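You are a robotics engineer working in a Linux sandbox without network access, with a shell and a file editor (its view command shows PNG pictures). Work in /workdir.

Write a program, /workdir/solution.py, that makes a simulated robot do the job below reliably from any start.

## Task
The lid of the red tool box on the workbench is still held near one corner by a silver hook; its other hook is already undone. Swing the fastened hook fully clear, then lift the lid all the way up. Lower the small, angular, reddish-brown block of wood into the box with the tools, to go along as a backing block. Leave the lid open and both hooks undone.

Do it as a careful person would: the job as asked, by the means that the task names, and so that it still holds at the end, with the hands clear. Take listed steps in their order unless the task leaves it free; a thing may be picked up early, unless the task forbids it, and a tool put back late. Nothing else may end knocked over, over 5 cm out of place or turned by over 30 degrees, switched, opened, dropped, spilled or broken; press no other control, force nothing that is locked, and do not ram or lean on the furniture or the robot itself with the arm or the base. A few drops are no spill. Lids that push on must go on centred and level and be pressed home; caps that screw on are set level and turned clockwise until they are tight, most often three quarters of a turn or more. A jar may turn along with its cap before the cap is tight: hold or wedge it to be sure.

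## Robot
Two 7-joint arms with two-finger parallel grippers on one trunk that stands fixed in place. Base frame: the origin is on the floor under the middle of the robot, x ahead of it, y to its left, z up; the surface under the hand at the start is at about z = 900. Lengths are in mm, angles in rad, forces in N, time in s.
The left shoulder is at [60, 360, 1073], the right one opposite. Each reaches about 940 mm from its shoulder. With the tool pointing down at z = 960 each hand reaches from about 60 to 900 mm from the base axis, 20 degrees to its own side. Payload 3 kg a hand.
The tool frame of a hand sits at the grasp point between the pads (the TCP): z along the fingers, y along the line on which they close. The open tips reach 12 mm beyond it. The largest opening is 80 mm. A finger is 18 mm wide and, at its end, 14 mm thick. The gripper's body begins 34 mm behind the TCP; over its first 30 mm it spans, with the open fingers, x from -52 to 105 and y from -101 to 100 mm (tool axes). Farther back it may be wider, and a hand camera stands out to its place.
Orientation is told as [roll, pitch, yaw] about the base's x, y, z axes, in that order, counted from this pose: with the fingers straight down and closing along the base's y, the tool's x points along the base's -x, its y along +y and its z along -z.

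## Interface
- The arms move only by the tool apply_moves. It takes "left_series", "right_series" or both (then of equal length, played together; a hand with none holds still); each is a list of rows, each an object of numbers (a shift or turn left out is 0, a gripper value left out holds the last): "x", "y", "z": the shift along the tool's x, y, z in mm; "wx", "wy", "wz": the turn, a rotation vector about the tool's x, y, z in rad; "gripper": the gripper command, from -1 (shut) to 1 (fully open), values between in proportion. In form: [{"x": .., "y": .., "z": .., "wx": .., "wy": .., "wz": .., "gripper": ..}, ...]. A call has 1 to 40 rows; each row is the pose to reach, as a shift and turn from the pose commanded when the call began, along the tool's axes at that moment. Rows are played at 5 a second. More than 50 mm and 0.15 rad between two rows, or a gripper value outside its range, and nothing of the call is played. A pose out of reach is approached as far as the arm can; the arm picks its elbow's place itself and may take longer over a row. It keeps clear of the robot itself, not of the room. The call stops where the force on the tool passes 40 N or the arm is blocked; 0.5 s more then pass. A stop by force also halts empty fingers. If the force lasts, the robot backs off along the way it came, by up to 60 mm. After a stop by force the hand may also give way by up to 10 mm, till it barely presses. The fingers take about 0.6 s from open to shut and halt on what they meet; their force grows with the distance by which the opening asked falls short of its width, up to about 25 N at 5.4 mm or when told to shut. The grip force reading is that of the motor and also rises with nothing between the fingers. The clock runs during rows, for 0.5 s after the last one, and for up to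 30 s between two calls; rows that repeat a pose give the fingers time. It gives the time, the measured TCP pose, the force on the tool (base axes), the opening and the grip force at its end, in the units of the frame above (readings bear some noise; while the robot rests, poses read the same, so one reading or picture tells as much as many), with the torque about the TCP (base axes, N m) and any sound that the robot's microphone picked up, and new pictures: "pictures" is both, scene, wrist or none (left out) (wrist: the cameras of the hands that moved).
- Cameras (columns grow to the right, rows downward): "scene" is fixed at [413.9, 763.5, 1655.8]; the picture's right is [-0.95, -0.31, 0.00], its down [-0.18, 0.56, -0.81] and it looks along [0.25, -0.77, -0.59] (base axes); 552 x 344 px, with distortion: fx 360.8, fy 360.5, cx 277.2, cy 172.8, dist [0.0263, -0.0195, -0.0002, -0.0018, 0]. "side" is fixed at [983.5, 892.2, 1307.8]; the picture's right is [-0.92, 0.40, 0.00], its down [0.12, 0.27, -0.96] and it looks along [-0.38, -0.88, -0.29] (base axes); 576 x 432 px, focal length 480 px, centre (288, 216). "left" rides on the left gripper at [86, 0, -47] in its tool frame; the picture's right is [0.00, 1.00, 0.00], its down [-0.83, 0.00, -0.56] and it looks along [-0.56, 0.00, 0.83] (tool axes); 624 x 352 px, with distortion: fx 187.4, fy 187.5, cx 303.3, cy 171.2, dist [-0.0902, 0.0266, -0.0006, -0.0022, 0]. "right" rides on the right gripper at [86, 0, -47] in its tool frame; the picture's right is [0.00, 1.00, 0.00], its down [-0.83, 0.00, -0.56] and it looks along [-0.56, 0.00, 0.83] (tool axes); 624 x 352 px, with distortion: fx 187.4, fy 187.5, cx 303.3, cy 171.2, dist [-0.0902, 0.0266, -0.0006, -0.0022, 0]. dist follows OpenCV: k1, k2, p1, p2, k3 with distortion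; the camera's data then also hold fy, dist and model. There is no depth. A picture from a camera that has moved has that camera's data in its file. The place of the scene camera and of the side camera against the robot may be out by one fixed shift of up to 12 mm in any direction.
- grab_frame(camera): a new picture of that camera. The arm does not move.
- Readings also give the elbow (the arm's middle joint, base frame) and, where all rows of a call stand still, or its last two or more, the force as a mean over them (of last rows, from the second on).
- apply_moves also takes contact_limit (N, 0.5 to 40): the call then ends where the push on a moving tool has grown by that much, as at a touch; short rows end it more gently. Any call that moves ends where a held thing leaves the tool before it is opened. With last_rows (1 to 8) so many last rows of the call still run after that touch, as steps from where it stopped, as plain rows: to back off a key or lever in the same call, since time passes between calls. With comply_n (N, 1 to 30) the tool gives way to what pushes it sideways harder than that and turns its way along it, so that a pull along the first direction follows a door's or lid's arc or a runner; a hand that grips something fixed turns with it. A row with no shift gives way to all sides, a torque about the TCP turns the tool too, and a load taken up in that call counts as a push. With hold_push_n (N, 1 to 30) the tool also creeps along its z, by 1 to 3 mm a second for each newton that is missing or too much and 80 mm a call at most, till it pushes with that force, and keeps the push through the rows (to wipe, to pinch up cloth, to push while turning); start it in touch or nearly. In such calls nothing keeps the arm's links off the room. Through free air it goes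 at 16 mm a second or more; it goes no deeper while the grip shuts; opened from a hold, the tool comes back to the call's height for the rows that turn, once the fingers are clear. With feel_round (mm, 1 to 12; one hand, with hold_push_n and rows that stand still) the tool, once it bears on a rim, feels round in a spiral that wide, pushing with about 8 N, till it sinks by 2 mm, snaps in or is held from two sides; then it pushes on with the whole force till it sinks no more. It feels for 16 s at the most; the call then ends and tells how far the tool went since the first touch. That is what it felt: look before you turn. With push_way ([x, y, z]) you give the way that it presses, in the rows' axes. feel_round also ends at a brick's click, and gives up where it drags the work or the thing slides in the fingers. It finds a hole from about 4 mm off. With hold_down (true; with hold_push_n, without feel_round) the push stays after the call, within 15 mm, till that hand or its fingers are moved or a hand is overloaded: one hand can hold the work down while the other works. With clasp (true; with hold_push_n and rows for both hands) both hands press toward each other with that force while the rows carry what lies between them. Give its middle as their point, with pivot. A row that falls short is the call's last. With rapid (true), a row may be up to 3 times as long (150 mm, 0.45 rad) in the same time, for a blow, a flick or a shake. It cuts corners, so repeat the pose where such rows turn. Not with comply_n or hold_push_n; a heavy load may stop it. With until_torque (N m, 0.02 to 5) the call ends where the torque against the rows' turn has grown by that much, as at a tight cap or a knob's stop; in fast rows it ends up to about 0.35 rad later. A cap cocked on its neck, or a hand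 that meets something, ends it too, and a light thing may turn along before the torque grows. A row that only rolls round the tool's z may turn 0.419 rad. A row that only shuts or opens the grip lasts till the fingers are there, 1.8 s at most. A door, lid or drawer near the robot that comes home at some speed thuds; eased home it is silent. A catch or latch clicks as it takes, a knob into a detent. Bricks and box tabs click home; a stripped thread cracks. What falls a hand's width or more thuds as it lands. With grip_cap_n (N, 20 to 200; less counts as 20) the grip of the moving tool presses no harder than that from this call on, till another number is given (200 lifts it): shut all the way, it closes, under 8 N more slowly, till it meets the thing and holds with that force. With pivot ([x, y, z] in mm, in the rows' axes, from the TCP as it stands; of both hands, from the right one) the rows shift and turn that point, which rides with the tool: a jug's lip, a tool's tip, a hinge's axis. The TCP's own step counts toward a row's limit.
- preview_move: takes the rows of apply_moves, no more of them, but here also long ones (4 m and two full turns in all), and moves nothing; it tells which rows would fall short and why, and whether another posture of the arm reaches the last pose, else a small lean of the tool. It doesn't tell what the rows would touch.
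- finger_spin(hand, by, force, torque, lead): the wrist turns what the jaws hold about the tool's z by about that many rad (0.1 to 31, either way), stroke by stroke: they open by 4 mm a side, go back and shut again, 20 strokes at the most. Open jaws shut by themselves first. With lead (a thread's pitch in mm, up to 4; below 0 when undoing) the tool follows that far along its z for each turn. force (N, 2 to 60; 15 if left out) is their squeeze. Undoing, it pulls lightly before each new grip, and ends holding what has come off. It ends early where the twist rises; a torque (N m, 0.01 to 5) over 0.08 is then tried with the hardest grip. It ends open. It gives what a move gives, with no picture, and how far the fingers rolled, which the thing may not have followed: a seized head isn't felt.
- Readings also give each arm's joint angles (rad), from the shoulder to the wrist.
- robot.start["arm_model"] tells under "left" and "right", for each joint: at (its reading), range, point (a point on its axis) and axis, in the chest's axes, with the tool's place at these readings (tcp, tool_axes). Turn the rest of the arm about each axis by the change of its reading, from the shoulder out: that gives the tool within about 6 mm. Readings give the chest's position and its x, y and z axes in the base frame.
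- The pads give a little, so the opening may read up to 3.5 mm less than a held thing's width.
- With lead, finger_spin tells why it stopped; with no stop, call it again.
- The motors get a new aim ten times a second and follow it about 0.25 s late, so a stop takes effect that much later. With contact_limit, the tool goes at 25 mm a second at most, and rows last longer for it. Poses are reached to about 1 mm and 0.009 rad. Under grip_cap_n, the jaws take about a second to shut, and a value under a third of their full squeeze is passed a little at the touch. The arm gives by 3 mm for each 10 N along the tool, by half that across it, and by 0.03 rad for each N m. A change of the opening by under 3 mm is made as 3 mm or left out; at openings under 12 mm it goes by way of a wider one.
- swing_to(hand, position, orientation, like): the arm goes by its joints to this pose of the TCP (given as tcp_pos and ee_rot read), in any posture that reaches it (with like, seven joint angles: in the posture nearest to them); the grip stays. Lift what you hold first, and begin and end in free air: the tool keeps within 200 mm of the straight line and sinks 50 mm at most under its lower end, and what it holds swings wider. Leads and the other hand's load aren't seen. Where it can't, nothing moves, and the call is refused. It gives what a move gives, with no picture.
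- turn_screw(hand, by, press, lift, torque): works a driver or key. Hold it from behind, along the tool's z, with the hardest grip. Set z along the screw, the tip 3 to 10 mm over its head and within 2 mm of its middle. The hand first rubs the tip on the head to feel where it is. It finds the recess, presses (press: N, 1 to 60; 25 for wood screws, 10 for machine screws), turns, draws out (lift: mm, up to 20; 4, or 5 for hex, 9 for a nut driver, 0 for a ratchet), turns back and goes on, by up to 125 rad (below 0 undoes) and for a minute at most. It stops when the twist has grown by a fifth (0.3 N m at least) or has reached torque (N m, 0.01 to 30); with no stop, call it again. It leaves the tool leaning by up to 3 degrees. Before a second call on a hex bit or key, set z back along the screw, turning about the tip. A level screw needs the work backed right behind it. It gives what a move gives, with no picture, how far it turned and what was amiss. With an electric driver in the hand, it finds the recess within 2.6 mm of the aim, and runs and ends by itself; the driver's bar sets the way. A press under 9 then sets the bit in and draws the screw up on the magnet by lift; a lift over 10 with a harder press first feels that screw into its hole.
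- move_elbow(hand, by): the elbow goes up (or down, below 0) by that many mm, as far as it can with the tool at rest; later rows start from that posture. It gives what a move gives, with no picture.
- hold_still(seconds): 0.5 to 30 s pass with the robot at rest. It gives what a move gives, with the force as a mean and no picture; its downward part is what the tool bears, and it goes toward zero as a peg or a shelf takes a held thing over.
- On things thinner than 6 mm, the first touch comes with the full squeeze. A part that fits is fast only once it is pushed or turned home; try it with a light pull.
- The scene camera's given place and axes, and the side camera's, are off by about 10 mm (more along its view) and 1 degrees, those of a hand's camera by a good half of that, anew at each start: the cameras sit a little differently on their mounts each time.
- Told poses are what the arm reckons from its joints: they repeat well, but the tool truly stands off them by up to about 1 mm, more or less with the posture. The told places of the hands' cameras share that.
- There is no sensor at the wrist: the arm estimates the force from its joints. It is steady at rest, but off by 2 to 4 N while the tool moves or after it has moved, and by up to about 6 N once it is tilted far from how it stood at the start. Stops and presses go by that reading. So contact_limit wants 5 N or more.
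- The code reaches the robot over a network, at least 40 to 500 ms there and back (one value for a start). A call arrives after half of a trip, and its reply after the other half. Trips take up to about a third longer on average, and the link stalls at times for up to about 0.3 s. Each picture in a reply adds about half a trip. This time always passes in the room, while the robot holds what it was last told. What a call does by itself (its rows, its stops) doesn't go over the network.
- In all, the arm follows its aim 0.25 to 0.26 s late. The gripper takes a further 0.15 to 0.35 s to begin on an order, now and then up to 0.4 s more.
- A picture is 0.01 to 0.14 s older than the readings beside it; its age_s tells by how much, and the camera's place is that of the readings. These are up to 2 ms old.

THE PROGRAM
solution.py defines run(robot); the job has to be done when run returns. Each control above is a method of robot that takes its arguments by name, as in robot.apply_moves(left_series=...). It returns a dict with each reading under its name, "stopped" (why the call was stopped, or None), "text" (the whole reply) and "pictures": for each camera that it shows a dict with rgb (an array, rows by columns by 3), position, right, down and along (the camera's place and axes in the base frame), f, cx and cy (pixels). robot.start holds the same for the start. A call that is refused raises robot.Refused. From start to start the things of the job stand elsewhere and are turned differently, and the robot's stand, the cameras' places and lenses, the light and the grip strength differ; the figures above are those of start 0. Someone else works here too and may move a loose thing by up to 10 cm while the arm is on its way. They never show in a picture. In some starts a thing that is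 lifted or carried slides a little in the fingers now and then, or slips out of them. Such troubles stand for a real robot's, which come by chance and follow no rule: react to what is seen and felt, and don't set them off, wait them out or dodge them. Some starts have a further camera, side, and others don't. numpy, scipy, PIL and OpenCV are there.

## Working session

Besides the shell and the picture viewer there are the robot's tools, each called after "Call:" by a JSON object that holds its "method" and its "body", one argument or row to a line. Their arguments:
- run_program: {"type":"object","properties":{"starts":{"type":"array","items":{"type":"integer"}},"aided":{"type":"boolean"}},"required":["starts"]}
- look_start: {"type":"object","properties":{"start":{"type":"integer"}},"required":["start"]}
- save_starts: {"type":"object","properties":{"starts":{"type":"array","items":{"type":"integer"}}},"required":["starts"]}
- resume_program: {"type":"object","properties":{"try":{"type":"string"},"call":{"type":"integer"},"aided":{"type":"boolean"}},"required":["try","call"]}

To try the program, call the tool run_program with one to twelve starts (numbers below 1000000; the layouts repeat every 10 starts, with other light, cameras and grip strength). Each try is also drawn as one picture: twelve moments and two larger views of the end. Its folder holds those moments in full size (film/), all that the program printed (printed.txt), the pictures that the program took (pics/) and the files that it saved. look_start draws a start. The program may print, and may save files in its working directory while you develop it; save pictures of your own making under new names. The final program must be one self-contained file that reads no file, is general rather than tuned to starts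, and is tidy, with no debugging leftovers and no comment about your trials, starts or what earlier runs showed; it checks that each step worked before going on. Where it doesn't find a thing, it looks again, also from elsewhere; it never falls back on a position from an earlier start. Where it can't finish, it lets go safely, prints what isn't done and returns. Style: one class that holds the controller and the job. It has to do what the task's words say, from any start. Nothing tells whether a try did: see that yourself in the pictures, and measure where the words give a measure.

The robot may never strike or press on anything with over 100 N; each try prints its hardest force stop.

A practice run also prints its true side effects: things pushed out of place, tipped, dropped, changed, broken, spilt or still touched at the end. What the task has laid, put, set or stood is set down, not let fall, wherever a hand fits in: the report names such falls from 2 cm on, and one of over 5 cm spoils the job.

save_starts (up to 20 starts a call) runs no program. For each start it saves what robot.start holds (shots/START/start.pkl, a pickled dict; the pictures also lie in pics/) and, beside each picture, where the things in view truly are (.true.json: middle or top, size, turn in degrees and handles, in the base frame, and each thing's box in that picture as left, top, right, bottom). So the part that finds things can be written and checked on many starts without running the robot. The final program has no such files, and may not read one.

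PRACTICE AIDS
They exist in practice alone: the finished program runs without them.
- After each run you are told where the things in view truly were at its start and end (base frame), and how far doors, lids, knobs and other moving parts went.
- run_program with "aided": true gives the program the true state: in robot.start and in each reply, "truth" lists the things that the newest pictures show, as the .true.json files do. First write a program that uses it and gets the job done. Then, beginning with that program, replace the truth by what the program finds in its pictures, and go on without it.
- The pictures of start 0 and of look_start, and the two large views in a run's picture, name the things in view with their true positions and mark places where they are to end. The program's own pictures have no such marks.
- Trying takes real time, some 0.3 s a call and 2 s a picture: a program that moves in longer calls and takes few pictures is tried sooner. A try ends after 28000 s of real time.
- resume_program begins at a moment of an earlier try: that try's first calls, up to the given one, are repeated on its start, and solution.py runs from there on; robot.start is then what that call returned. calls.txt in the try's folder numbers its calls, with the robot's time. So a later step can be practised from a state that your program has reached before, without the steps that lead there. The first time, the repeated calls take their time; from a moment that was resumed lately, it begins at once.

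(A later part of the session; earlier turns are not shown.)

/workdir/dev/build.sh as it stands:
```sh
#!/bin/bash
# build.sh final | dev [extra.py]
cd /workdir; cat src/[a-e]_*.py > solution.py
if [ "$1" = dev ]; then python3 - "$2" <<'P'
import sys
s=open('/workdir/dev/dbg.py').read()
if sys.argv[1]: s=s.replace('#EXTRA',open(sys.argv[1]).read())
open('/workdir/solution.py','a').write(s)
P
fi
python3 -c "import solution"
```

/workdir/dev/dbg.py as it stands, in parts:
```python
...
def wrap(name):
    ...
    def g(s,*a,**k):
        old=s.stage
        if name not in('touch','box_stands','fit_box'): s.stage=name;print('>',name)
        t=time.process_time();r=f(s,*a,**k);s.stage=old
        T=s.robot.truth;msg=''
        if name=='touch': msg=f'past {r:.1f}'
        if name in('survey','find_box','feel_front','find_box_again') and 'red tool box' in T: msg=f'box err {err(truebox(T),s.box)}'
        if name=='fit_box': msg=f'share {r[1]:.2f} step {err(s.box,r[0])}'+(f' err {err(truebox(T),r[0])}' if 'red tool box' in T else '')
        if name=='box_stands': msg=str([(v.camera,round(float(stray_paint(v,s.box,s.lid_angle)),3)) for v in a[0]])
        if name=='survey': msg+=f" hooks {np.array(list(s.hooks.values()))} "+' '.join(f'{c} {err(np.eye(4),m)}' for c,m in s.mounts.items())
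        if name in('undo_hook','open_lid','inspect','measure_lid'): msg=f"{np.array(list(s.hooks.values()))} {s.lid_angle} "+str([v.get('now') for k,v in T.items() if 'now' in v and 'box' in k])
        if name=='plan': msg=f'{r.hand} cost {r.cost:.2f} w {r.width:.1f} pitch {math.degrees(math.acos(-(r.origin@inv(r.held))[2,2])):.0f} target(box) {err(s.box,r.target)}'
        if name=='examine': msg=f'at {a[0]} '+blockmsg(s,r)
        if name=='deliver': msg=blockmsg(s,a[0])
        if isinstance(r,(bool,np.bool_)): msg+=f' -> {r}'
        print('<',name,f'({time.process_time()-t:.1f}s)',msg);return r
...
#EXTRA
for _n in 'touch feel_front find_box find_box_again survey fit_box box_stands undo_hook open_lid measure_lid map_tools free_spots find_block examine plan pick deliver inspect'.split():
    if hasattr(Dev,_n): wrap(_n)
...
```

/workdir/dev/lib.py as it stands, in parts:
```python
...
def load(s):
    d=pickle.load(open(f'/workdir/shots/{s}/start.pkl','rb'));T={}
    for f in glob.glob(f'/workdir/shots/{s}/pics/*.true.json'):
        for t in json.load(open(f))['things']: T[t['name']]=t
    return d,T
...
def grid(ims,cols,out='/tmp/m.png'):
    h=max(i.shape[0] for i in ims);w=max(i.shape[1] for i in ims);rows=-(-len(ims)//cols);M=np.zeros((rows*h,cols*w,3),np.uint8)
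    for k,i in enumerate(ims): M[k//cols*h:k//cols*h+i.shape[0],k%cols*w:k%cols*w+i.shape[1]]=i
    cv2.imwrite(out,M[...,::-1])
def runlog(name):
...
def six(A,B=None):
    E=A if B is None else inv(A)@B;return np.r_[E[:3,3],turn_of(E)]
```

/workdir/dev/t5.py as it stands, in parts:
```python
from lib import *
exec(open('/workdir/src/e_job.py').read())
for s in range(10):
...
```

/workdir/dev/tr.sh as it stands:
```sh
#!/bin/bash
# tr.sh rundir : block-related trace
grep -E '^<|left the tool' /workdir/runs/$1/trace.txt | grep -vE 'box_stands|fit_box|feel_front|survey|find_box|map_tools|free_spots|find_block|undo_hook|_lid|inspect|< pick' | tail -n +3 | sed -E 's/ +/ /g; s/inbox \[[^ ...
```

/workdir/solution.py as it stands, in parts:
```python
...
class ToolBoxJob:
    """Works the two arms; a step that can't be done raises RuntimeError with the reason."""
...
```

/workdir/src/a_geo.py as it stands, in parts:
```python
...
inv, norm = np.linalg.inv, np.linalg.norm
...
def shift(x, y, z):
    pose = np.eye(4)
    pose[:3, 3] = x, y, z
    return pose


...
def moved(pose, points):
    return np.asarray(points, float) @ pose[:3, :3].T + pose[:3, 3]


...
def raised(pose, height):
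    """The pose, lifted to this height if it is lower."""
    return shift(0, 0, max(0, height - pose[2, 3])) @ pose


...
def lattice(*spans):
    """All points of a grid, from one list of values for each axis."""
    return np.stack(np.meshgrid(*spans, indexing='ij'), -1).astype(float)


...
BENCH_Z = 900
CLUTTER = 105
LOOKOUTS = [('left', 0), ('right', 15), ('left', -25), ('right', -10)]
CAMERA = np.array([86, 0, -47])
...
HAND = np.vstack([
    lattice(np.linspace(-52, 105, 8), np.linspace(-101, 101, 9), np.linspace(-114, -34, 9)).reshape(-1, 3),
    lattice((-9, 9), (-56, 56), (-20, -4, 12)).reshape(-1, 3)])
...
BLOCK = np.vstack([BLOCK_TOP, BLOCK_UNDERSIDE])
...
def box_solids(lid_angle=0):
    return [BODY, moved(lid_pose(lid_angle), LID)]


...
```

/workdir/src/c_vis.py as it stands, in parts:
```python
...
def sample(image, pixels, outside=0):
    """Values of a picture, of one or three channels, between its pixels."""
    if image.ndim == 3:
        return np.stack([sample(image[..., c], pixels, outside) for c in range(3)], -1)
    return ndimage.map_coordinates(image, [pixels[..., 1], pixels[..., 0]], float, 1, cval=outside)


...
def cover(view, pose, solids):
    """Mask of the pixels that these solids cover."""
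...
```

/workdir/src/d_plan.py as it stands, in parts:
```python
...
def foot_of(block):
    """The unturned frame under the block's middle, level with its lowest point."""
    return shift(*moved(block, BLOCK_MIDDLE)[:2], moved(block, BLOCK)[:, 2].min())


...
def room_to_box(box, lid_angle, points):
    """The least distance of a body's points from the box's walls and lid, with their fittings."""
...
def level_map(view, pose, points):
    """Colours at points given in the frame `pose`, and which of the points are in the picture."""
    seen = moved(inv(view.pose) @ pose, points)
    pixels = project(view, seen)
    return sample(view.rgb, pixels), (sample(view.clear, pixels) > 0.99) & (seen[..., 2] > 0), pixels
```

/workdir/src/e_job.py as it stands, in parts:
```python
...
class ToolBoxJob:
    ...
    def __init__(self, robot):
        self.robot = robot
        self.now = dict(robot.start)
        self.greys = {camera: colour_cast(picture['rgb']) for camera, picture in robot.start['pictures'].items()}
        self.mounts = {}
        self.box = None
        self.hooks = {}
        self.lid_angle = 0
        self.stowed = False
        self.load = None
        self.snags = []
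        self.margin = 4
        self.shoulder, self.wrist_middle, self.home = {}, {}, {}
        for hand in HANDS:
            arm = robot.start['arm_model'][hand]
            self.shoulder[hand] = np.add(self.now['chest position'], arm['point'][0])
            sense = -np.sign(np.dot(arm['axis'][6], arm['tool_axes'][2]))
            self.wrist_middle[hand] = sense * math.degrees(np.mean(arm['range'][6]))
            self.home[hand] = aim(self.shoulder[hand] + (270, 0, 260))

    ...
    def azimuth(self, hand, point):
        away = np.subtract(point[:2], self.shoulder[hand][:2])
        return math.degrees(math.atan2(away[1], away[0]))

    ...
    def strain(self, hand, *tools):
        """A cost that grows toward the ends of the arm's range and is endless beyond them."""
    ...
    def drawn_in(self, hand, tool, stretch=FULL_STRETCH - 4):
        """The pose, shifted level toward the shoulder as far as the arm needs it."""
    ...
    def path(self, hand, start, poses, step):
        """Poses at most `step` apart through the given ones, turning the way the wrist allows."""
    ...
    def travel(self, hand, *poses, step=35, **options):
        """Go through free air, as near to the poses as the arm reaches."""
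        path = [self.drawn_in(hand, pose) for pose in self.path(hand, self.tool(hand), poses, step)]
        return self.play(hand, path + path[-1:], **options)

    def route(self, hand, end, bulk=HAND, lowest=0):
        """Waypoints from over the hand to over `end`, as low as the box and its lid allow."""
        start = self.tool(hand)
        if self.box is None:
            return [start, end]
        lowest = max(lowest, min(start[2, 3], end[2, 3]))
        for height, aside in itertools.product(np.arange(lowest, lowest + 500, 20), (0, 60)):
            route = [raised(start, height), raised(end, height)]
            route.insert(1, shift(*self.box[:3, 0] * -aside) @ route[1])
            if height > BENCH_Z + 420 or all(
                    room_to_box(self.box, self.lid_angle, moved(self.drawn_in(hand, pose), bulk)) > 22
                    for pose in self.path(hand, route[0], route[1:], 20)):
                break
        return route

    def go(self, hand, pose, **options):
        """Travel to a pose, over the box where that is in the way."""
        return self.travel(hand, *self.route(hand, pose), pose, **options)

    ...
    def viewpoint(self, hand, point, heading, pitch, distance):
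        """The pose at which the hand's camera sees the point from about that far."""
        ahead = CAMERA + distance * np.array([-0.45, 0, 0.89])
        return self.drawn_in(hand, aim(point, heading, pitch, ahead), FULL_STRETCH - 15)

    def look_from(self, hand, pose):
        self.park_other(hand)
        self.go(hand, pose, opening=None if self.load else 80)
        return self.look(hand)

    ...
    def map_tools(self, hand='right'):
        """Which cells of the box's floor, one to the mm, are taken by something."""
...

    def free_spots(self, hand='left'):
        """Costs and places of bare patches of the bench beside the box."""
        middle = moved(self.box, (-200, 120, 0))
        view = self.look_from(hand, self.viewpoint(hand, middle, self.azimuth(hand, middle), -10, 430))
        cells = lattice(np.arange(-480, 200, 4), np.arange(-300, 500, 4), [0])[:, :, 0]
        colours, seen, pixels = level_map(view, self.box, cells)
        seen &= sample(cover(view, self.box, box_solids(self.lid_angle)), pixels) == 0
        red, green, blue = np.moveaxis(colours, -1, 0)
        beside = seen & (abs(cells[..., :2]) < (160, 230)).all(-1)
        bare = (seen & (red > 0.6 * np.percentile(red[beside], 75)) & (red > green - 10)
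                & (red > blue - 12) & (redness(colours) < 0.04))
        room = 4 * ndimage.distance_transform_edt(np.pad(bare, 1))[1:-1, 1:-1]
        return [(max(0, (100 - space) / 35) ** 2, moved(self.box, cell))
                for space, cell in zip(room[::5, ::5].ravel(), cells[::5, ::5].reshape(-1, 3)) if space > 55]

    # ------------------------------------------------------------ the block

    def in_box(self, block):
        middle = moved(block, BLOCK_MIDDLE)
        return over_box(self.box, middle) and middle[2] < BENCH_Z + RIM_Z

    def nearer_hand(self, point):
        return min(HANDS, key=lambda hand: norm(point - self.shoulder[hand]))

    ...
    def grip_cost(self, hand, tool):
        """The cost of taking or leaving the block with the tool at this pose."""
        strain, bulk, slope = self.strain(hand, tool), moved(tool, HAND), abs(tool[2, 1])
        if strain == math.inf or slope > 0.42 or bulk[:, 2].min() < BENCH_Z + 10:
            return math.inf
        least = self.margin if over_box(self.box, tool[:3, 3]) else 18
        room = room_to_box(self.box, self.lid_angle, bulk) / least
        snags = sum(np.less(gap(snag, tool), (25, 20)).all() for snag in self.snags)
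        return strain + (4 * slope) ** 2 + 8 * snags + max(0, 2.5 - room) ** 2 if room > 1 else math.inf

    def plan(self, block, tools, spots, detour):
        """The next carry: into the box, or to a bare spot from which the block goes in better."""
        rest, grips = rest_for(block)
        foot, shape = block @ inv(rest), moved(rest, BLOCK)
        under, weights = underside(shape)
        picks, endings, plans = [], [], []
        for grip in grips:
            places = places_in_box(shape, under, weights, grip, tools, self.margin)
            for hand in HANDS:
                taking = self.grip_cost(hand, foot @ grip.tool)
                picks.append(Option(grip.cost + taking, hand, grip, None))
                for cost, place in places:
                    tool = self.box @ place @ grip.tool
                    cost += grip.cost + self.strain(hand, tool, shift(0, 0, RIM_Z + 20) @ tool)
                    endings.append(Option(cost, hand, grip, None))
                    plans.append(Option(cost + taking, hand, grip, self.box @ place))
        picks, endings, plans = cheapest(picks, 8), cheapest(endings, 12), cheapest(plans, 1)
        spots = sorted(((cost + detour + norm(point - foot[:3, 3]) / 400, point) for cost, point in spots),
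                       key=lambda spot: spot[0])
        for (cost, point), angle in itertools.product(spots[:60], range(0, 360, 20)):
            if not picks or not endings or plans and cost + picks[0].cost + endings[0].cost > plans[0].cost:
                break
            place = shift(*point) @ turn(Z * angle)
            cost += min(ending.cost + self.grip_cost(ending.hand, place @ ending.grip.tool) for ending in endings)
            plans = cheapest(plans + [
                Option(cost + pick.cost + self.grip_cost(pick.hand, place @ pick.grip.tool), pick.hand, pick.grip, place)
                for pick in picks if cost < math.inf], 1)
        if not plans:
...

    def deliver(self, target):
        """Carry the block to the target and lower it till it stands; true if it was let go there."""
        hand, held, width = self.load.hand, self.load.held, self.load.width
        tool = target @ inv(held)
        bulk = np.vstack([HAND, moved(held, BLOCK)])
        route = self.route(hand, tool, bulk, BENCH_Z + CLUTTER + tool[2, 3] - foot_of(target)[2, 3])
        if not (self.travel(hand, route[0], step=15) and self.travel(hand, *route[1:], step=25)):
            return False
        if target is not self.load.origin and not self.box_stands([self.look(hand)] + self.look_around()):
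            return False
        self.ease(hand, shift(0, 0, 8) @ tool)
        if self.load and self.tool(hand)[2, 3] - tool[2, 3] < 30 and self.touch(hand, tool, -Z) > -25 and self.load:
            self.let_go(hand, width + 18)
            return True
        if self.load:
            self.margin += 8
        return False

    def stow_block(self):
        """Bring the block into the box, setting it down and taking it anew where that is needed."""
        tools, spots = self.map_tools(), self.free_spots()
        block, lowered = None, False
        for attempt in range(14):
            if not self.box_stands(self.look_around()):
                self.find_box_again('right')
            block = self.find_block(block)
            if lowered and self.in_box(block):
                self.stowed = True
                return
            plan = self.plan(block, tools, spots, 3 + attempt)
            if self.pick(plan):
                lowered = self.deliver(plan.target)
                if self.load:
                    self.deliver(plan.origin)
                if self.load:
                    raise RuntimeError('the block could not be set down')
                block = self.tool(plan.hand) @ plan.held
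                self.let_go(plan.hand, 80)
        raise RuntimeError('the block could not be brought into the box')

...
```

View /tmp/m.png

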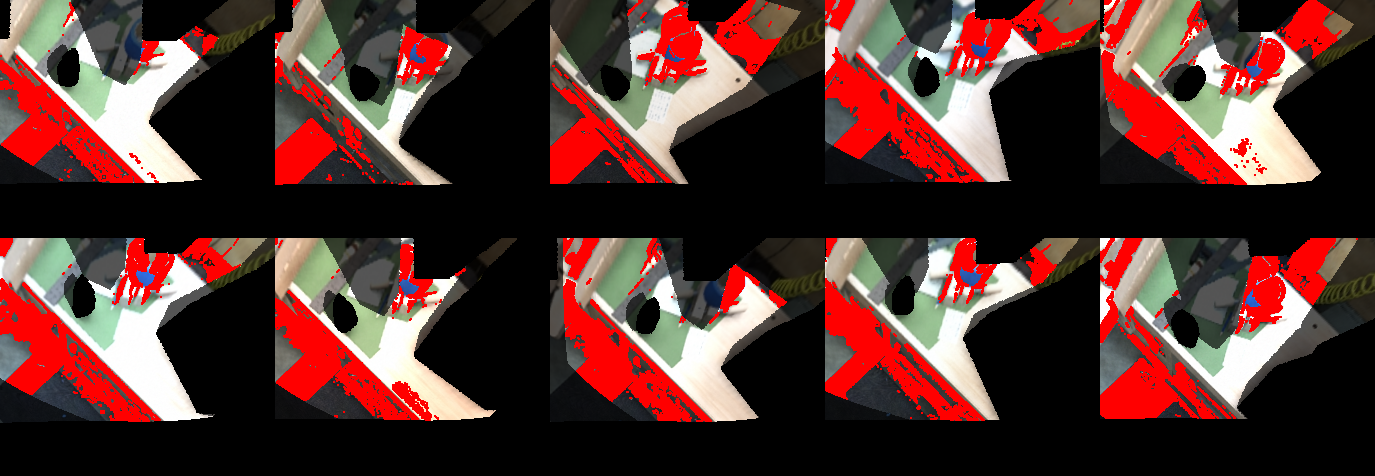

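```bash
cd /workdir; python3 - <<'E'
p='src/a_geo.py';s=open(p).read()
s=s.replace("CLUTTER = 105\n","CLUTTER, SKIM = 105, 30\nCELL = 4\nCELLS = lattice(np.arange(100, 1300, CELL), np.arange(-800, 800, CELL), [BENCH_Z + 1])[:, :, 0]\n")
open(p,'w').write(s)
p='src/d_plan.py';s=open(p).read()
s=s.rstrip('\n')+'''


def chart_bench(views, box, lid_angle, block):
    """Chart the bench round the block: flat parts look alike from all sides, standing things don't.

    For each of the CELLS, `free` tells how far flat bench reaches round it, and `things` how far
    off the nearest standing thing is, other than the box and the block.
    """
    layers = []
    by_box, by_block, bright, compared, uneven = np.zeros((5, *CELLS.shape[:2]), bool)
    for view in views:
        colours, seen, pixels = level_map(view, np.eye(4), CELLS)
        for hidden, pose, solids in (by_box, box, box_solids(lid_angle)), (by_block, block, [BLOCK]):
            behind = seen & (sample(ndimage.binary_dilation(cover(view, pose, solids), iterations=3), pixels) > 0)
            hidden |= behind
            seen &= ~behind
        bright |= seen & (colours[..., 1] > 0.5 * np.percentile(colours[..., 1], 95))
        layers.append((colours + 10, seen))
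    for (one, seen), (other, also) in itertools.combinations(layers, 2):
        both = seen & also
        change = np.log(one / other)
        change -= np.median(change[both], axis=0) if both.any() else 0
        glare = np.minimum(one.max(-1), other.max(-1)) > 220
        uneven |= both & ~glare & (np.hypot(0.3 * change.mean(-1), norm(np.diff(change), axis=-1)) > 0.12)
        compared |= both
    uneven = ndimage.binary_opening(uneven, np.ones((3, 3)))
    patches = ndimage.label(ndimage.binary_opening((compared & bright | by_block) & ~uneven, iterations=2))[0]
    flat = patches == np.bincount(patches[by_block & (patches > 0)], minlength=2)[1:].argmax() + 1
    top = np.zeros(flat.shape, np.uint8)
    if flat.any():
        cv2.fillConvexPoly(top, cv2.convexHull(cv2.findNonZero(flat.astype(np.uint8))), 1)
    things = (top > 0) & (uneven | ~(compared | by_box | by_block))
    return SimpleNamespace(free=CELL * ndimage.distance_transform_edt(flat),
                           things=CELL * ndimage.distance_transform_edt(~things))


def room_to_things(bench, points):
    """For those of a body's points that are low enough to meet them, the distances to things."""
    low = points[points[:, 2] < BENCH_Z + CLUTTER]
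    return sample(bench.things, (low - CELLS[0, 0])[:, 1::-1] / CELL, np.inf)


def open_spots(bench):
    """Points of the bench with room for the block, each with how far flat bench reaches round it."""
    return [(room, point - Z) for room, point in zip(bench.free[::5, ::5].ravel(), CELLS[::5, ::5].reshape(-1, 3))
            if room > 55]
'''
open(p,'w').write(s)
p='src/e_job.py';s=open(p).read()
s=s.replace("        self.hooks = {}\n        self.lid_angle = 0\n","        self.hooks = {}\n        self.lid_angle = 0\n        self.bench = SimpleNamespace(free=np.zeros(CELLS.shape[:2]), things=np.full(CELLS.shape[:2], 999.0))\n")
a=s.index("    def route(");b=s.index("    def go(")
s=s[:a]+'''    def passable(self, hand, route, bulk):
        """True if the bulk that rides with the tool keeps off everything along these waypoints."""
        bodies = (moved(self.drawn_in(hand, pose), bulk) for pose in self.path(hand, route[0], route[1:], 20))
        return all(room_to_box(self.box, self.lid_angle, body) > 22 and (room_to_things(self.bench, body) > 12).all()
                   for body in bodies)

    def route(self, hand, end, bulk=HAND, lowest=0):
        """Waypoints from over the hand to over `end`, as low as what stands between allows."""
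        start = self.tool(hand)
        if self.box is None:
            return [start, end]
        lowest = max(lowest, min(start[2, 3], end[2, 3]))
        for height, aside in itertools.product(np.arange(lowest, lowest + 500, 20), (0, 60)):
            route = [raised(start, height), raised(end, height)]
            route.insert(1, shift(*self.box[:3, 0] * -aside) @ route[1])
            if height > BENCH_Z + 420 or self.passable(hand, route, bulk):
                break
        return route

'''+s[b:]
a=s.index("    def free_spots(");b=s.index("    # ------------------------------------------------------------ the block")
s=s[:a]+'''    def map_bench(self, block):
        """Look at the bench between the block and the box from three sides and chart it."""
        middle = 0.6 * foot_of(block)[:3, 3] + 0.4 * self.box[:3, 3]
        hand = self.nearer_hand(middle)
        views = [self.look_from(hand, self.viewpoint(hand, middle, self.azimuth(hand, middle) + side, 10, 520))
                 for side in (-25, 5, 35)]
        self.bench = chart_bench(views, self.box, self.lid_angle, block)

'''+s[b:]
s=s.replace("""        return strain + (4 * slope) ** 2 + 8 * snags + max(0, 2.5 - room) ** 2 if room > 1 else math.inf
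""","""        clutter = math.sqrt(np.sum(room_to_things(self.bench, bulk) < 5))
        return strain + (4 * slope) ** 2 + 8 * snags + clutter + max(0, 2.5 - room) ** 2 if room > 1 else math.inf
""")
s=s.replace("def plan(self, block, tools, spots, detour):","def plan(self, block, tools, detour):")
s=s.replace("""        spots = sorted(((cost + detour + norm(point - foot[:3, 3]) / 400, point) for cost, point in spots),
                       key=lambda spot: spot[0])
""","""        spots = sorted(((detour + max(0, 3 - room / 40) ** 2 + norm(point - self.box[:3, 3]) / 400, point)
                        for room, point in open_spots(self.bench)), key=lambda spot: spot[0])
""")
a=s.index("    def deliver(");b=s.index("        if target is not self.load.origin")
s=s[:a]+'''    def way_to_open_bench(self, hand, bulk):
        """Waypoints, just over the bench, to the roomiest spot for raising the block that is held."""
        start = shift(0, 0, SKIM) @ self.tool(hand)
        here, there = foot_of(start @ self.load.held)[:3, 3], self.load.target[:3, 3]
        spots = sorted(open_spots(self.bench),
                       key=lambda spot: (norm(spot[1] - here) + norm(spot[1] - there)) / 6 - min(spot[0], 150))
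        ways = ([start, shift(*(point - here)[:2], 0) @ start] for _, point in spots[:80])
        return next((way for way in ways if self.strain(hand, way[1]) < 2 and self.passable(hand, way, bulk)), [start])

    def deliver(self, target):
        """Carry the block to the target and lower it till it stands; true if it was let go there."""
        hand, held, width = self.load.hand, self.load.held, self.load.width
        tool = target @ inv(held)
        bulk = np.vstack([HAND, moved(held, BLOCK)])
        if self.in_box(target) and not self.travel(hand, *self.way_to_open_bench(hand, bulk), step=15):
            return False
        route = self.route(hand, tool, bulk, tool[2, 3] + SKIM)
        if not (self.travel(hand, route[0], step=15) and self.travel(hand, *route[1:], step=20)):
            return False
'''+s[b:]
s=s.replace("        tools, spots = self.map_tools(), self.free_spots()\n","        tools = self.map_tools()\n")
s=s.replace("            plan = self.plan(block, tools, spots, 3 + attempt)\n","            if not self.in_box(block):\n                self.map_bench(block)\n            plan = self.plan(block, tools, 2 + attempt)\n")
open(p,'w').write(s)
p='dev/dbg.py';s=open(p).read()
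s=s.replace("map_tools free_spots","map_tools map_bench way_to_open_bench")
s=s.replace("        if name=='examine':","        if name=='map_bench': s.log[-1]['bench']=s.bench;s.log[-1]['block']=a[0]\n        if name=='way_to_open_bench': msg=f'{len(r)} to {r[-1][:3,3]} free {sample(s.bench.free,(r[-1][None,:3,3]-CELLS[0,0])[:,1::-1]/CELL)}';s.log[-1]['way']=r\n        if name=='examine':")
open(p,'w').write(s)
E
sed -i 's/free_spots/map_bench/' dev/tr.sh; dev/build.sh dev
```

```text
(no output)
```

Call:
{"method": "run_program", "body": {
  "starts": [30,32,35,39],
  "aided": true
}}

```text
start 30: the program ran to its end; ended at 279 s after 126 calls; force stops 0; side effects: none; picture: runs/014_start30/film.png
truly, at the start (base frame, mm): right tool box hook middle [501.0, -145.0, 1007.0], turned to 0.0 degrees (shut 0.0, open 80.0); red tool box lid middle [659.0, -159.0, 1049.0], turned to -0.0 degrees (shut 0.0, open 105.0); mahogany offcut middle [882.0, 373.0, 933.0], turned -180.0 degrees; red tool box middle [659.0, -160.0, 957.0], turned -47.0 degrees; left tool box hook middle [637.0, -17.0, 988.0], turned to 80.0 degrees (shut 0.0, open 80.0)
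truly, at the end (base frame, mm): right tool box hook middle [492.0, -154.0, 988.0], turned to 80.0 degrees (shut 0.0, open 80.0); red tool box lid middle [781.0, -288.0, 1118.0], turned to 105.0 degrees (shut 0.0, open 105.0); mahogany offcut middle [753.0, -70.0, 934.0], turned -143.0 degrees; red tool box middle [659.0, -160.0, 957.0], turned -47.0 degrees
truly, parts that move: right tool box hook turns from 0 (shut) to 80 (open) degrees: 0 at the start, 0 to 80 on the way, 80 at the end; red tool box lid turns from 0 (shut) to 105 (open) degrees: -0 at the start, -0 to 105 on the way, 105 at the end; left tool box hook turns from 0 (shut) to 80 (open) degrees: 80 at the start, 80 to 80 on the way, 80 at the end; outer handscrew handle turns from 0 (shut) to 360 (open) degrees: -0 at the start, -0 to -0 on the way, -0 at the end; blue bar clamp pad slides from 0 (shut) to 25 (open) mm: -0 at the start, -0 to -0 on the way, -0 at the end; handscrew jaw turns from -12 (shut) to 38 (open) degrees: -0 at the start, -0 to -0 on the way, -0 at the end; inner handscrew handle turns from 0 (shut) to 360 (open) degrees: -0 at the start, -0 to -0 on the way, 0 at the end; blue bar clamp jaw slides from 0 (shut) to 420 (open) mm: 0 at the start, 0 to 0 on the way, 0 at the end
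Done: both hooks are undone, the lid is open and the block is in the box.

start 32: the program ran to its end; ended at 238 s after 117 calls; force stops 0; side effects: none; picture: runs/014_start32/film.png
truly, at the start (base frame, mm): right tool box hook middle [351.0, 22.0, 1007.0], turned to 0.0 degrees (shut 0.0, open 80.0); red tool box lid middle [501.0, -26.0, 1049.0], turned to -0.0 degrees (shut 0.0, open 105.0); mahogany offcut middle [834.0, 386.0, 933.0], turned -114.0 degrees; red tool box middle [501.0, -26.0, 957.0], turned -59.0 degrees; left tool box hook middle [511.0, 118.0, 988.0], turned to 80.0 degrees (shut 0.0, open 80.0); fret spacing card middle [776.0, 212.0, 902.0], turned 163.0 degrees
truly, at the end (base frame, mm): right tool box hook middle [337.0, 14.0, 988.0], turned to 80.0 degrees (shut 0.0, open 80.0); red tool box lid middle [590.0, -179.0, 1118.0], turned to 105.0 degrees (shut 0.0, open 105.0); mahogany offcut middle [604.0, 37.0, 934.0], turned -154.0 degrees; red tool box middle [499.0, -28.0, 957.0], turned -59.0 degrees
truly, parts that move: right tool box hook turns from 0 (shut) to 80 (open) degrees: 0 at the start, 0 to 80 on the way, 80 at the end; red tool box lid turns from 0 (shut) to 105 (open) degrees: -0 at the start, -0 to 105 on the way, 105 at the end; left tool box hook turns from 0 (shut) to 80 (open) degrees: 80 at the start, 80 to 80 on the way, 80 at the end; blue bar clamp pad slides from 0 (shut) to 25 (open) mm: -0 at the start, -0 to -0 on the way, -0 at the end; outer handscrew handle turns from 0 (shut) to 360 (open) degrees: -0 at the start, -0 to -0 on the way, -0 at the end; blue bar clamp jaw slides from 0 (shut) to 420 (open) mm: 0 at the start, 0 to 0 on the way, 0 at the end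; blue bar clamp handle turns from 0 (shut) to 360 (open) degrees: -0 at the start, -0 to -0 on the way, -0 at the end; handscrew jaw turns from -12 (shut) to 38 (open) degrees: -0 at the start, -0 to -0 on the way, -0 at the end
Done: both hooks are undone, the lid is open and the block is in the box.

start 35: the program ran to its end; ended at 335 s after 148 calls; force stops 0; side effects: none; picture: runs/014_start35/film.png
truly, at the start (base frame, mm): right tool box hook middle [567.0, -108.0, 1007.0], turned to 0.0 degrees (shut 0.0, open 80.0); red tool box lid middle [715.0, -166.0, 1049.0], turned to -0.0 degrees (shut 0.0, open 105.0); mahogany offcut middle [917.0, 320.0, 933.0], turned -150.0 degrees; red tool box middle [715.0, -166.0, 957.0], turned -63.0 degrees
truly, at the end (base frame, mm): right tool box hook middle [555.0, -115.0, 988.0], turned to 80.0 degrees (shut 0.0, open 80.0); red tool box lid middle [795.0, -325.0, 1118.0], turned to 105.0 degrees (shut 0.0, open 105.0); mahogany offcut middle [824.0, -111.0, 934.0], turned -158.0 degrees; red tool box middle [714.0, -167.0, 957.0], turned -63.0 degrees
truly, parts that move: right tool box hook turns from 0 (shut) to 80 (open) degrees: 0 at the start, 0 to 80 on the way, 80 at the end; red tool box lid turns from 0 (shut) to 105 (open) degrees: -0 at the start, -0 to 105 on the way, 105 at the end; left tool box hook turns from 0 (shut) to 80 (open) degrees: 80 at the start, 80 to 80 on the way, 80 at the end; outer handscrew handle turns from 0 (shut) to 360 (open) degrees: -0 at the start, -0 to -0 on the way, -0 at the end; handscrew jaw turns from -12 (shut) to 38 (open) degrees: -0 at the start, -0 to -0 on the way, -0 at the end; inner handscrew handle turns from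 0 (shut) to 360 (open) degrees: -0 at the start, -0 to -0 on the way, 0 at the end; blue bar clamp pad slides from 0 (shut) to 25 (open) mm: -0 at the start, -0 to -0 on the way, -0 at the end; blue bar clamp handle turns from 0 (shut) to 360 (open) degrees: -0 at the start, -0 to -0 on the way, -0 at the end
Done: both hooks are undone, the lid is open and the block is in the box.

start 39: the program ran to its end; ended at 208 s after 96 calls; force stops 0; side effects: none; picture: runs/014_start39/film.png
truly, at the start (base frame, mm): right tool box hook middle [322.0, -108.0, 1007.0], turned to 0.0 degrees (shut 0.0, open 80.0); red tool box lid middle [480.0, -113.0, 1049.0], turned to -0.0 degrees (shut 0.0, open 105.0); mahogany offcut middle [811.0, 309.0, 933.0], turned 62.0 degrees; red tool box middle [480.0, -114.0, 957.0], turned -43.0 degrees; left tool box hook middle [450.0, 28.0, 988.0], turned to 80.0 degrees (shut 0.0, open 80.0); fret spacing card middle [741.0, 106.0, 902.0], turned 163.0 degrees
truly, at the end (base frame, mm): right tool box hook middle [313.0, -118.0, 988.0], turned to 80.0 degrees (shut 0.0, open 80.0); red tool box lid middle [609.0, -235.0, 1118.0], turned to 105.0 degrees (shut 0.0, open 105.0); mahogany offcut middle [563.0, -28.0, 936.0], turned -108.0 degrees; red tool box middle [480.0, -114.0, 957.0], turned -43.0 degrees
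truly, parts that move: right tool box hook turns from 0 (shut) to 80 (open) degrees: 0 at the start, 0 to 80 on the way, 80 at the end; red tool box lid turns from 0 (shut) to 105 (open) degrees: -0 at the start, -0 to 105 on the way, 105 at the end; left tool box hook turns from 0 (shut) to 80 (open) degrees: 80 at the start, 80 to 80 on the way, 80 at the end; blue bar clamp pad slides from 0 (shut) to 25 (open) mm: -0 at the start, -0 to -0 on the way, -0 at the end; blue bar clamp jaw slides from 0 (shut) to 420 (open) mm: 0 at the start, 0 to 0 on the way, 0 at the end; blue bar clamp handle turns from 0 (shut) to 360 (open) degrees: -0 at the start, -0 to -0 on the way, -0 at the end; grey bar clamp handle turns from 0 (shut) to 360 (open) degrees: 0 at the start, 0 to 0 on the way, 0 at the end; grey bar clamp pad slides from 0 (shut) to 25 (open) mm: 0 at the start, 0 to 0 on the way, 0 at the end
Done: both hooks are undone, the lid is open and the block is in the box.
```

```bash
cd /workdir; for s in 30 32 35 39; do echo == $s; dev/tr.sh 014_start$s | grep -E 'plan|way_to|left the|None|touch|deliver.*False'; done
cat > dev/t20.py <<'E'
exec(open('/workdir/dev/lib.py').read())
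ims=[]
for name in sys.argv[1:]:
    log=runlog(name)
    for k,l in enumerate(log):
        if 'bench' in l:
            b=l['bench'];col,seen,_=level_map(log[k-1]['v'],np.eye(4),CELLS)
            im=(col*seen[...,None]).astype(np.uint8);im[b.free==0]//=3;im[b.things==0]=(255,0,0)
            im[(b.free>=80)&(b.free<84)]=(0,0,255)
            for m in log[k:]:
                if m is not l and 'bench' in m: break
                if 'way' in m:
                    cv2.polylines(im,[np.array([((p[:3,3]-CELLS[0,0])[1::-1]/CELL) for p in m['way']]).astype(np.int32)],False,(255,0,255),2)
            ims.append(np.ascontiguousarray(im[50:270,90:350][::-1,::-1]))
grid(ims[:15],5)
E
python3 dev/t20.py 014_start30 014_start32 014_start35 014_start39
```

```text
== 30
< plan (13.4s) left cost 27.19 w 53.4 pitch 15 target(box) [-208.6 274.9 1.3 -0. -0. -133.3]
< touch (0.0s) past 0.7
< plan (14.5s) right cost 13.13 w 54.1 pitch 20 target(box) [ -0.4 127.1 4. -0. -0. -100. ]
< way_to_open_bench (0.1s) 1 to [716.8 181.2 976.6] free [93.1]
< touch (0.0s) past -1.6
== 32
< plan (9.8s) left cost 5.78 w 53.6 pitch 10 target(box) [ -0.3 121. 4. -0. -0. -95. ]
< way_to_open_bench (0.1s) 1 to [832.7 387.7 978.7] free [36.3]
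 [72] 142.5 left n=3 p[832.5 387.9 979. ] F[-0.3 -1. -0.3] op 43.5  stopped in row 3 (left hand): the held thing left the tool
< deliver (0.1s) [ 602.4 36.2 902.5 -0. -0. -154.3]  err [420.4 -50.4 0.5 0. 0. -38.3] tilt 0 -> False
< plan (11.0s) left cost 5.98 w 53.6 pitch 10 target(box) [ -0.3 121. 4. -0. -0. -95. ]
< way_to_open_bench (0.1s) 1 to [830.9 394.7 980.1] free [32.8]
< touch (0.0s) past -3.3
== 35
< plan (13.2s) left cost 27.90 w 54.5 pitch 20 target(box) [-255. 175. 1.1 -0. -0. -96.9]
 [73] 165.2 left n=14 p[853. 252.3 995.6] F[ 1.4 1.6 -1. ] op 0.7  stopped in row 5 (left hand): the held thing left the tool
< deliver (0.0s) [ 755.6 140.5 900. -0. -0. -160. ]  err [147.8 59.6 26. 0. 0. -13. ] tilt 50 -> False
< plan (12.4s) left cost 25.03 w 53.4 pitch 29 target(box) [-264. 157.2 1.1 -0. -0. -96.9]
< touch (0.0s) past 0.8
< plan (10.1s) right cost 9.47 w 53.6 pitch 20 target(box) [ -0.3 124.8 4. -0. -0. -95. ]
< way_to_open_bench (0.1s) 1 to [741.4 143. 975.7] free [89.4]
< touch (0.0s) past -1.0
== 39
< plan (10.7s) left cost 6.62 w 53.0 pitch 5 target(box) [ -0.7 119.7 4. 0. 0. -65. ]
< way_to_open_bench (0.1s) 2 to [799.1 261.4 979.5] free [96.6]
< touch (0.0s) past -3.1
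```

View /tmp/m.png

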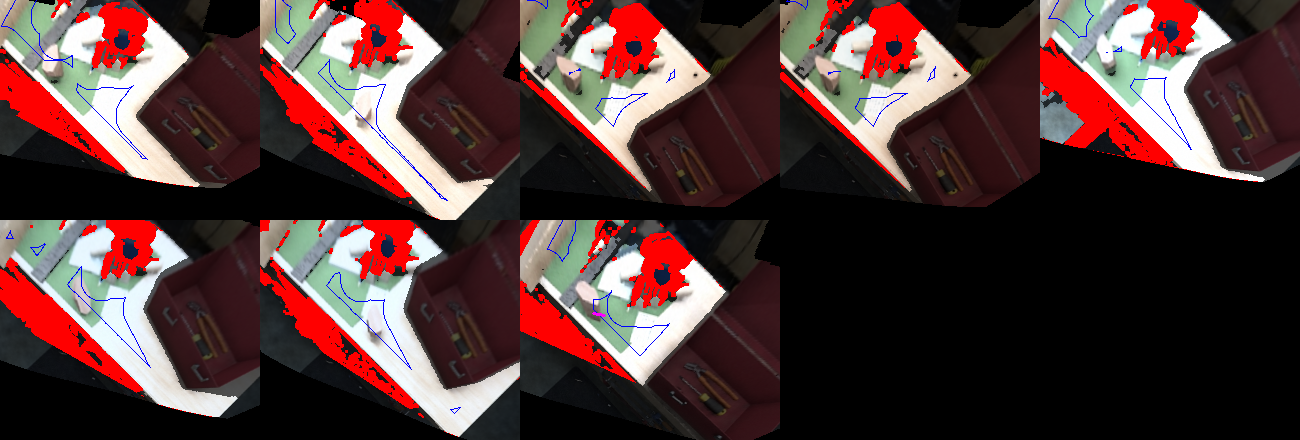

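```bash
cd /workdir; python3 - <<'E'
p='src/d_plan.py';s=open(p).read()
a=s.index("    uneven = ndimage.binary_opening(uneven");b=s.index("def room_to_things")
s=s[:a]+'''    uneven = ndimage.binary_fill_holes(ndimage.binary_opening(uneven, np.ones((3, 3))))
    foot = foot_of(block)[:3, 3]
    own = norm(CELLS - foot, axis=-1) < 70
    near = norm(CELLS - box[:3, 3], axis=-1) < norm(foot - box[:3, 3]) + 150
    flat = ndimage.binary_opening((compared & bright | by_block) & ~uneven & near, iterations=2)
    flat = ndimage.binary_propagation(flat & own & by_block, mask=flat)
    past_edge = np.maximum.accumulate(flat, axis=0)
    things = past_edge & ~own & (uneven | ~(compared | by_box | by_block))
    return SimpleNamespace(free=CELL * ndimage.distance_transform_edt(flat),
                           things=CELL * ndimage.distance_transform_edt(~things))


'''+s[b:]
open(p,'w').write(s)
E
dev/build.sh final
cat > dev/t21.py <<'E'
exec(open('/workdir/dev/lib.py').read())
import solution
ims=[]
d=pickle.load(open('/workdir/shots/5/start.pkl','rb'))
job=solution.ToolBoxJob(SimpleNamespace(start=d));job.lid_angle=105
for name in sys.argv[1:]:
    log=runlog(name)
    for k,l in enumerate(log):
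        if 'bench' in l:
            if any(m['stage']=='map_tools' for m in log[:k]):
                job.box=l['box'];tv=[m['v'] for m in log if m['stage']=='map_tools'][0]
                job.look_at_box=lambda *a: tv;tools=job.map_tools()
            b=job.bench=chart_bench([m['v'] for m in log[k-2:k+1]],l['box'],105,l['block'])
            col,seen,_=level_map(log[k-1]['v'],np.eye(4),CELLS)
            im=(col*seen[...,None]).astype(np.uint8);im[b.free==0]//=3;im[b.things==0]=(255,0,0)
            im[(b.free>=80)&(b.free<84)]=(0,0,255)
            t=time.time();P=job.plan(l['block'],tools,2);job.load=P
            job.tool=lambda h: P.origin@inv(P.held);bulk=np.vstack([HAND,moved(P.held,BLOCK)]);tool=P.target@inv(P.held);start=job.tool(0)
            way=job.way_to_open_bench(P.hand,bulk) if job.in_box(P.target) else job.route(P.hand,tool,bulk,tool[2,3]+SKIM)
            print(name,P.hand,'cost %.1f'%P.cost,six(job.box,P.target),'lift',round(way[-1][2,3]-start[2,3]),len(way),'%.1fs'%(time.time()-t))
            cv2.polylines(im,[np.array([((p[:3,3]-CELLS[0,0])[1::-1]/CELL) for p in way]).astype(np.int32)],False,(255,0,255),2)
            ims.append(np.ascontiguousarray(im[50:270,90:350][::-1,::-1]))
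grid(ims[:15],5)
E
PYTHONPATH=. python3 dev/t21.py 014_start30 014_start32 014_start35 014_start39
```

```text
Traceback (most recent call last):
  File "/workdir/dev/t21.py", line 1, in <module>
    exec(open('/workdir/dev/lib.py').read())
    ~~~~^^^^^^^^^^^^^^^^^^^^^^^^^^^^^^^^^^^^
  File "<string>", line 3, in <module>
  File "/workdir/src/a_geo.py", line 11, in <module>
    import cv2
ModuleNotFoundError: No module named 'cv2'
```

View /tmp/m.png

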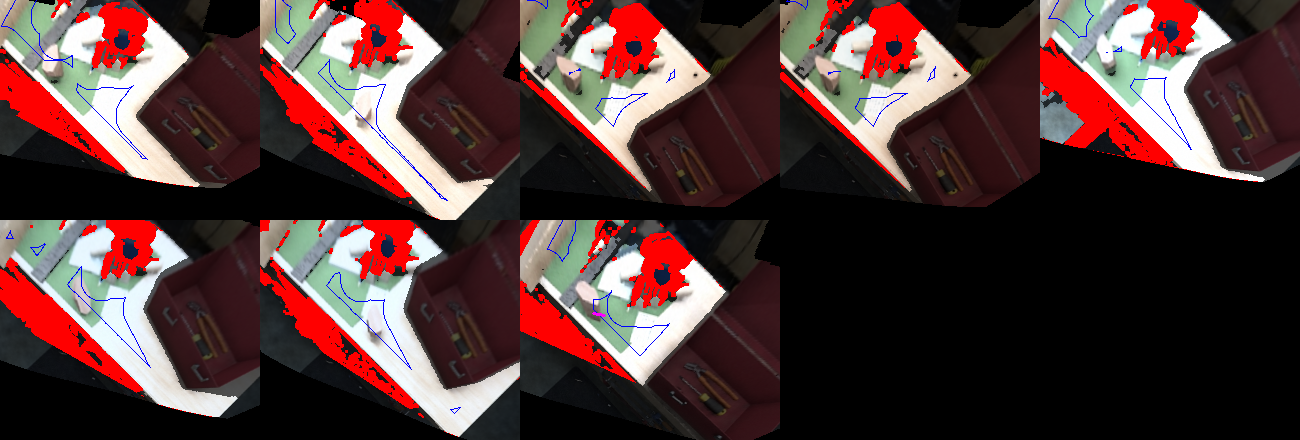

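```bash
cd /workdir; sed -i 's/^import solution/sys.path.insert(0,"\/workdir");import solution/' dev/t21.py; python3 dev/t21.py 014_start30 014_start32 014_start35 014_start39
```

```text
014_start30 left cost 5.5 [-219.87  178.57    1.35   -0.     -0.   -173.34] lift 29 3 15.4s
014_start30 right cost 5.1 [  -0.38  127.07    4.     -0.     -0.   -100.  ] lift 30 2 12.1s
014_start32 left cost 1.9 [ -0.72 116.75   4.     0.     0.   -65.  ] lift 30 2 12.7s
014_start32 left cost 1.8 [ -3.02 116.78   4.     0.     0.   -70.  ] lift 30 2 12.9s
014_start35 left cost 6.9 [-248.5   107.4     1.13   -0.     -0.   -156.94] lift 30 3 14.9s
014_start35 left cost 5.5 [-264.04  157.18    1.13   -0.     -0.    -96.94] lift 35 3 16.2s
014_start35 right cost 1.5 [ -0.26 124.78   4.    -0.    -0.   -95.  ] lift 30 2 12.5s
014_start39 left cost 1.1 [ -0.12 120.78   4.    -0.    -0.   -90.  ] lift 30 2 12.1s
```

View /tmp/m.png

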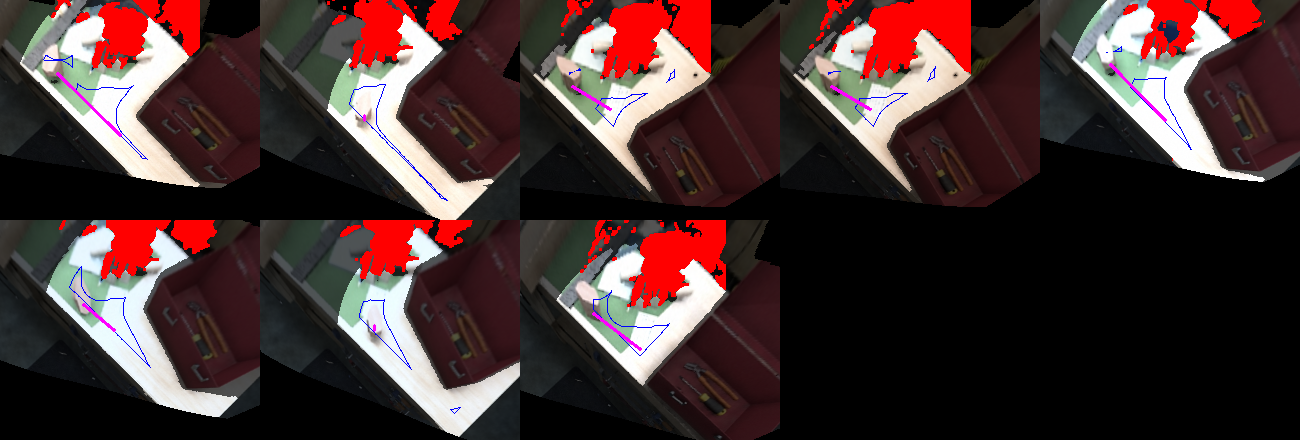

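```bash
cd /workdir; dev/build.sh dev
```

```text
(no output)
```

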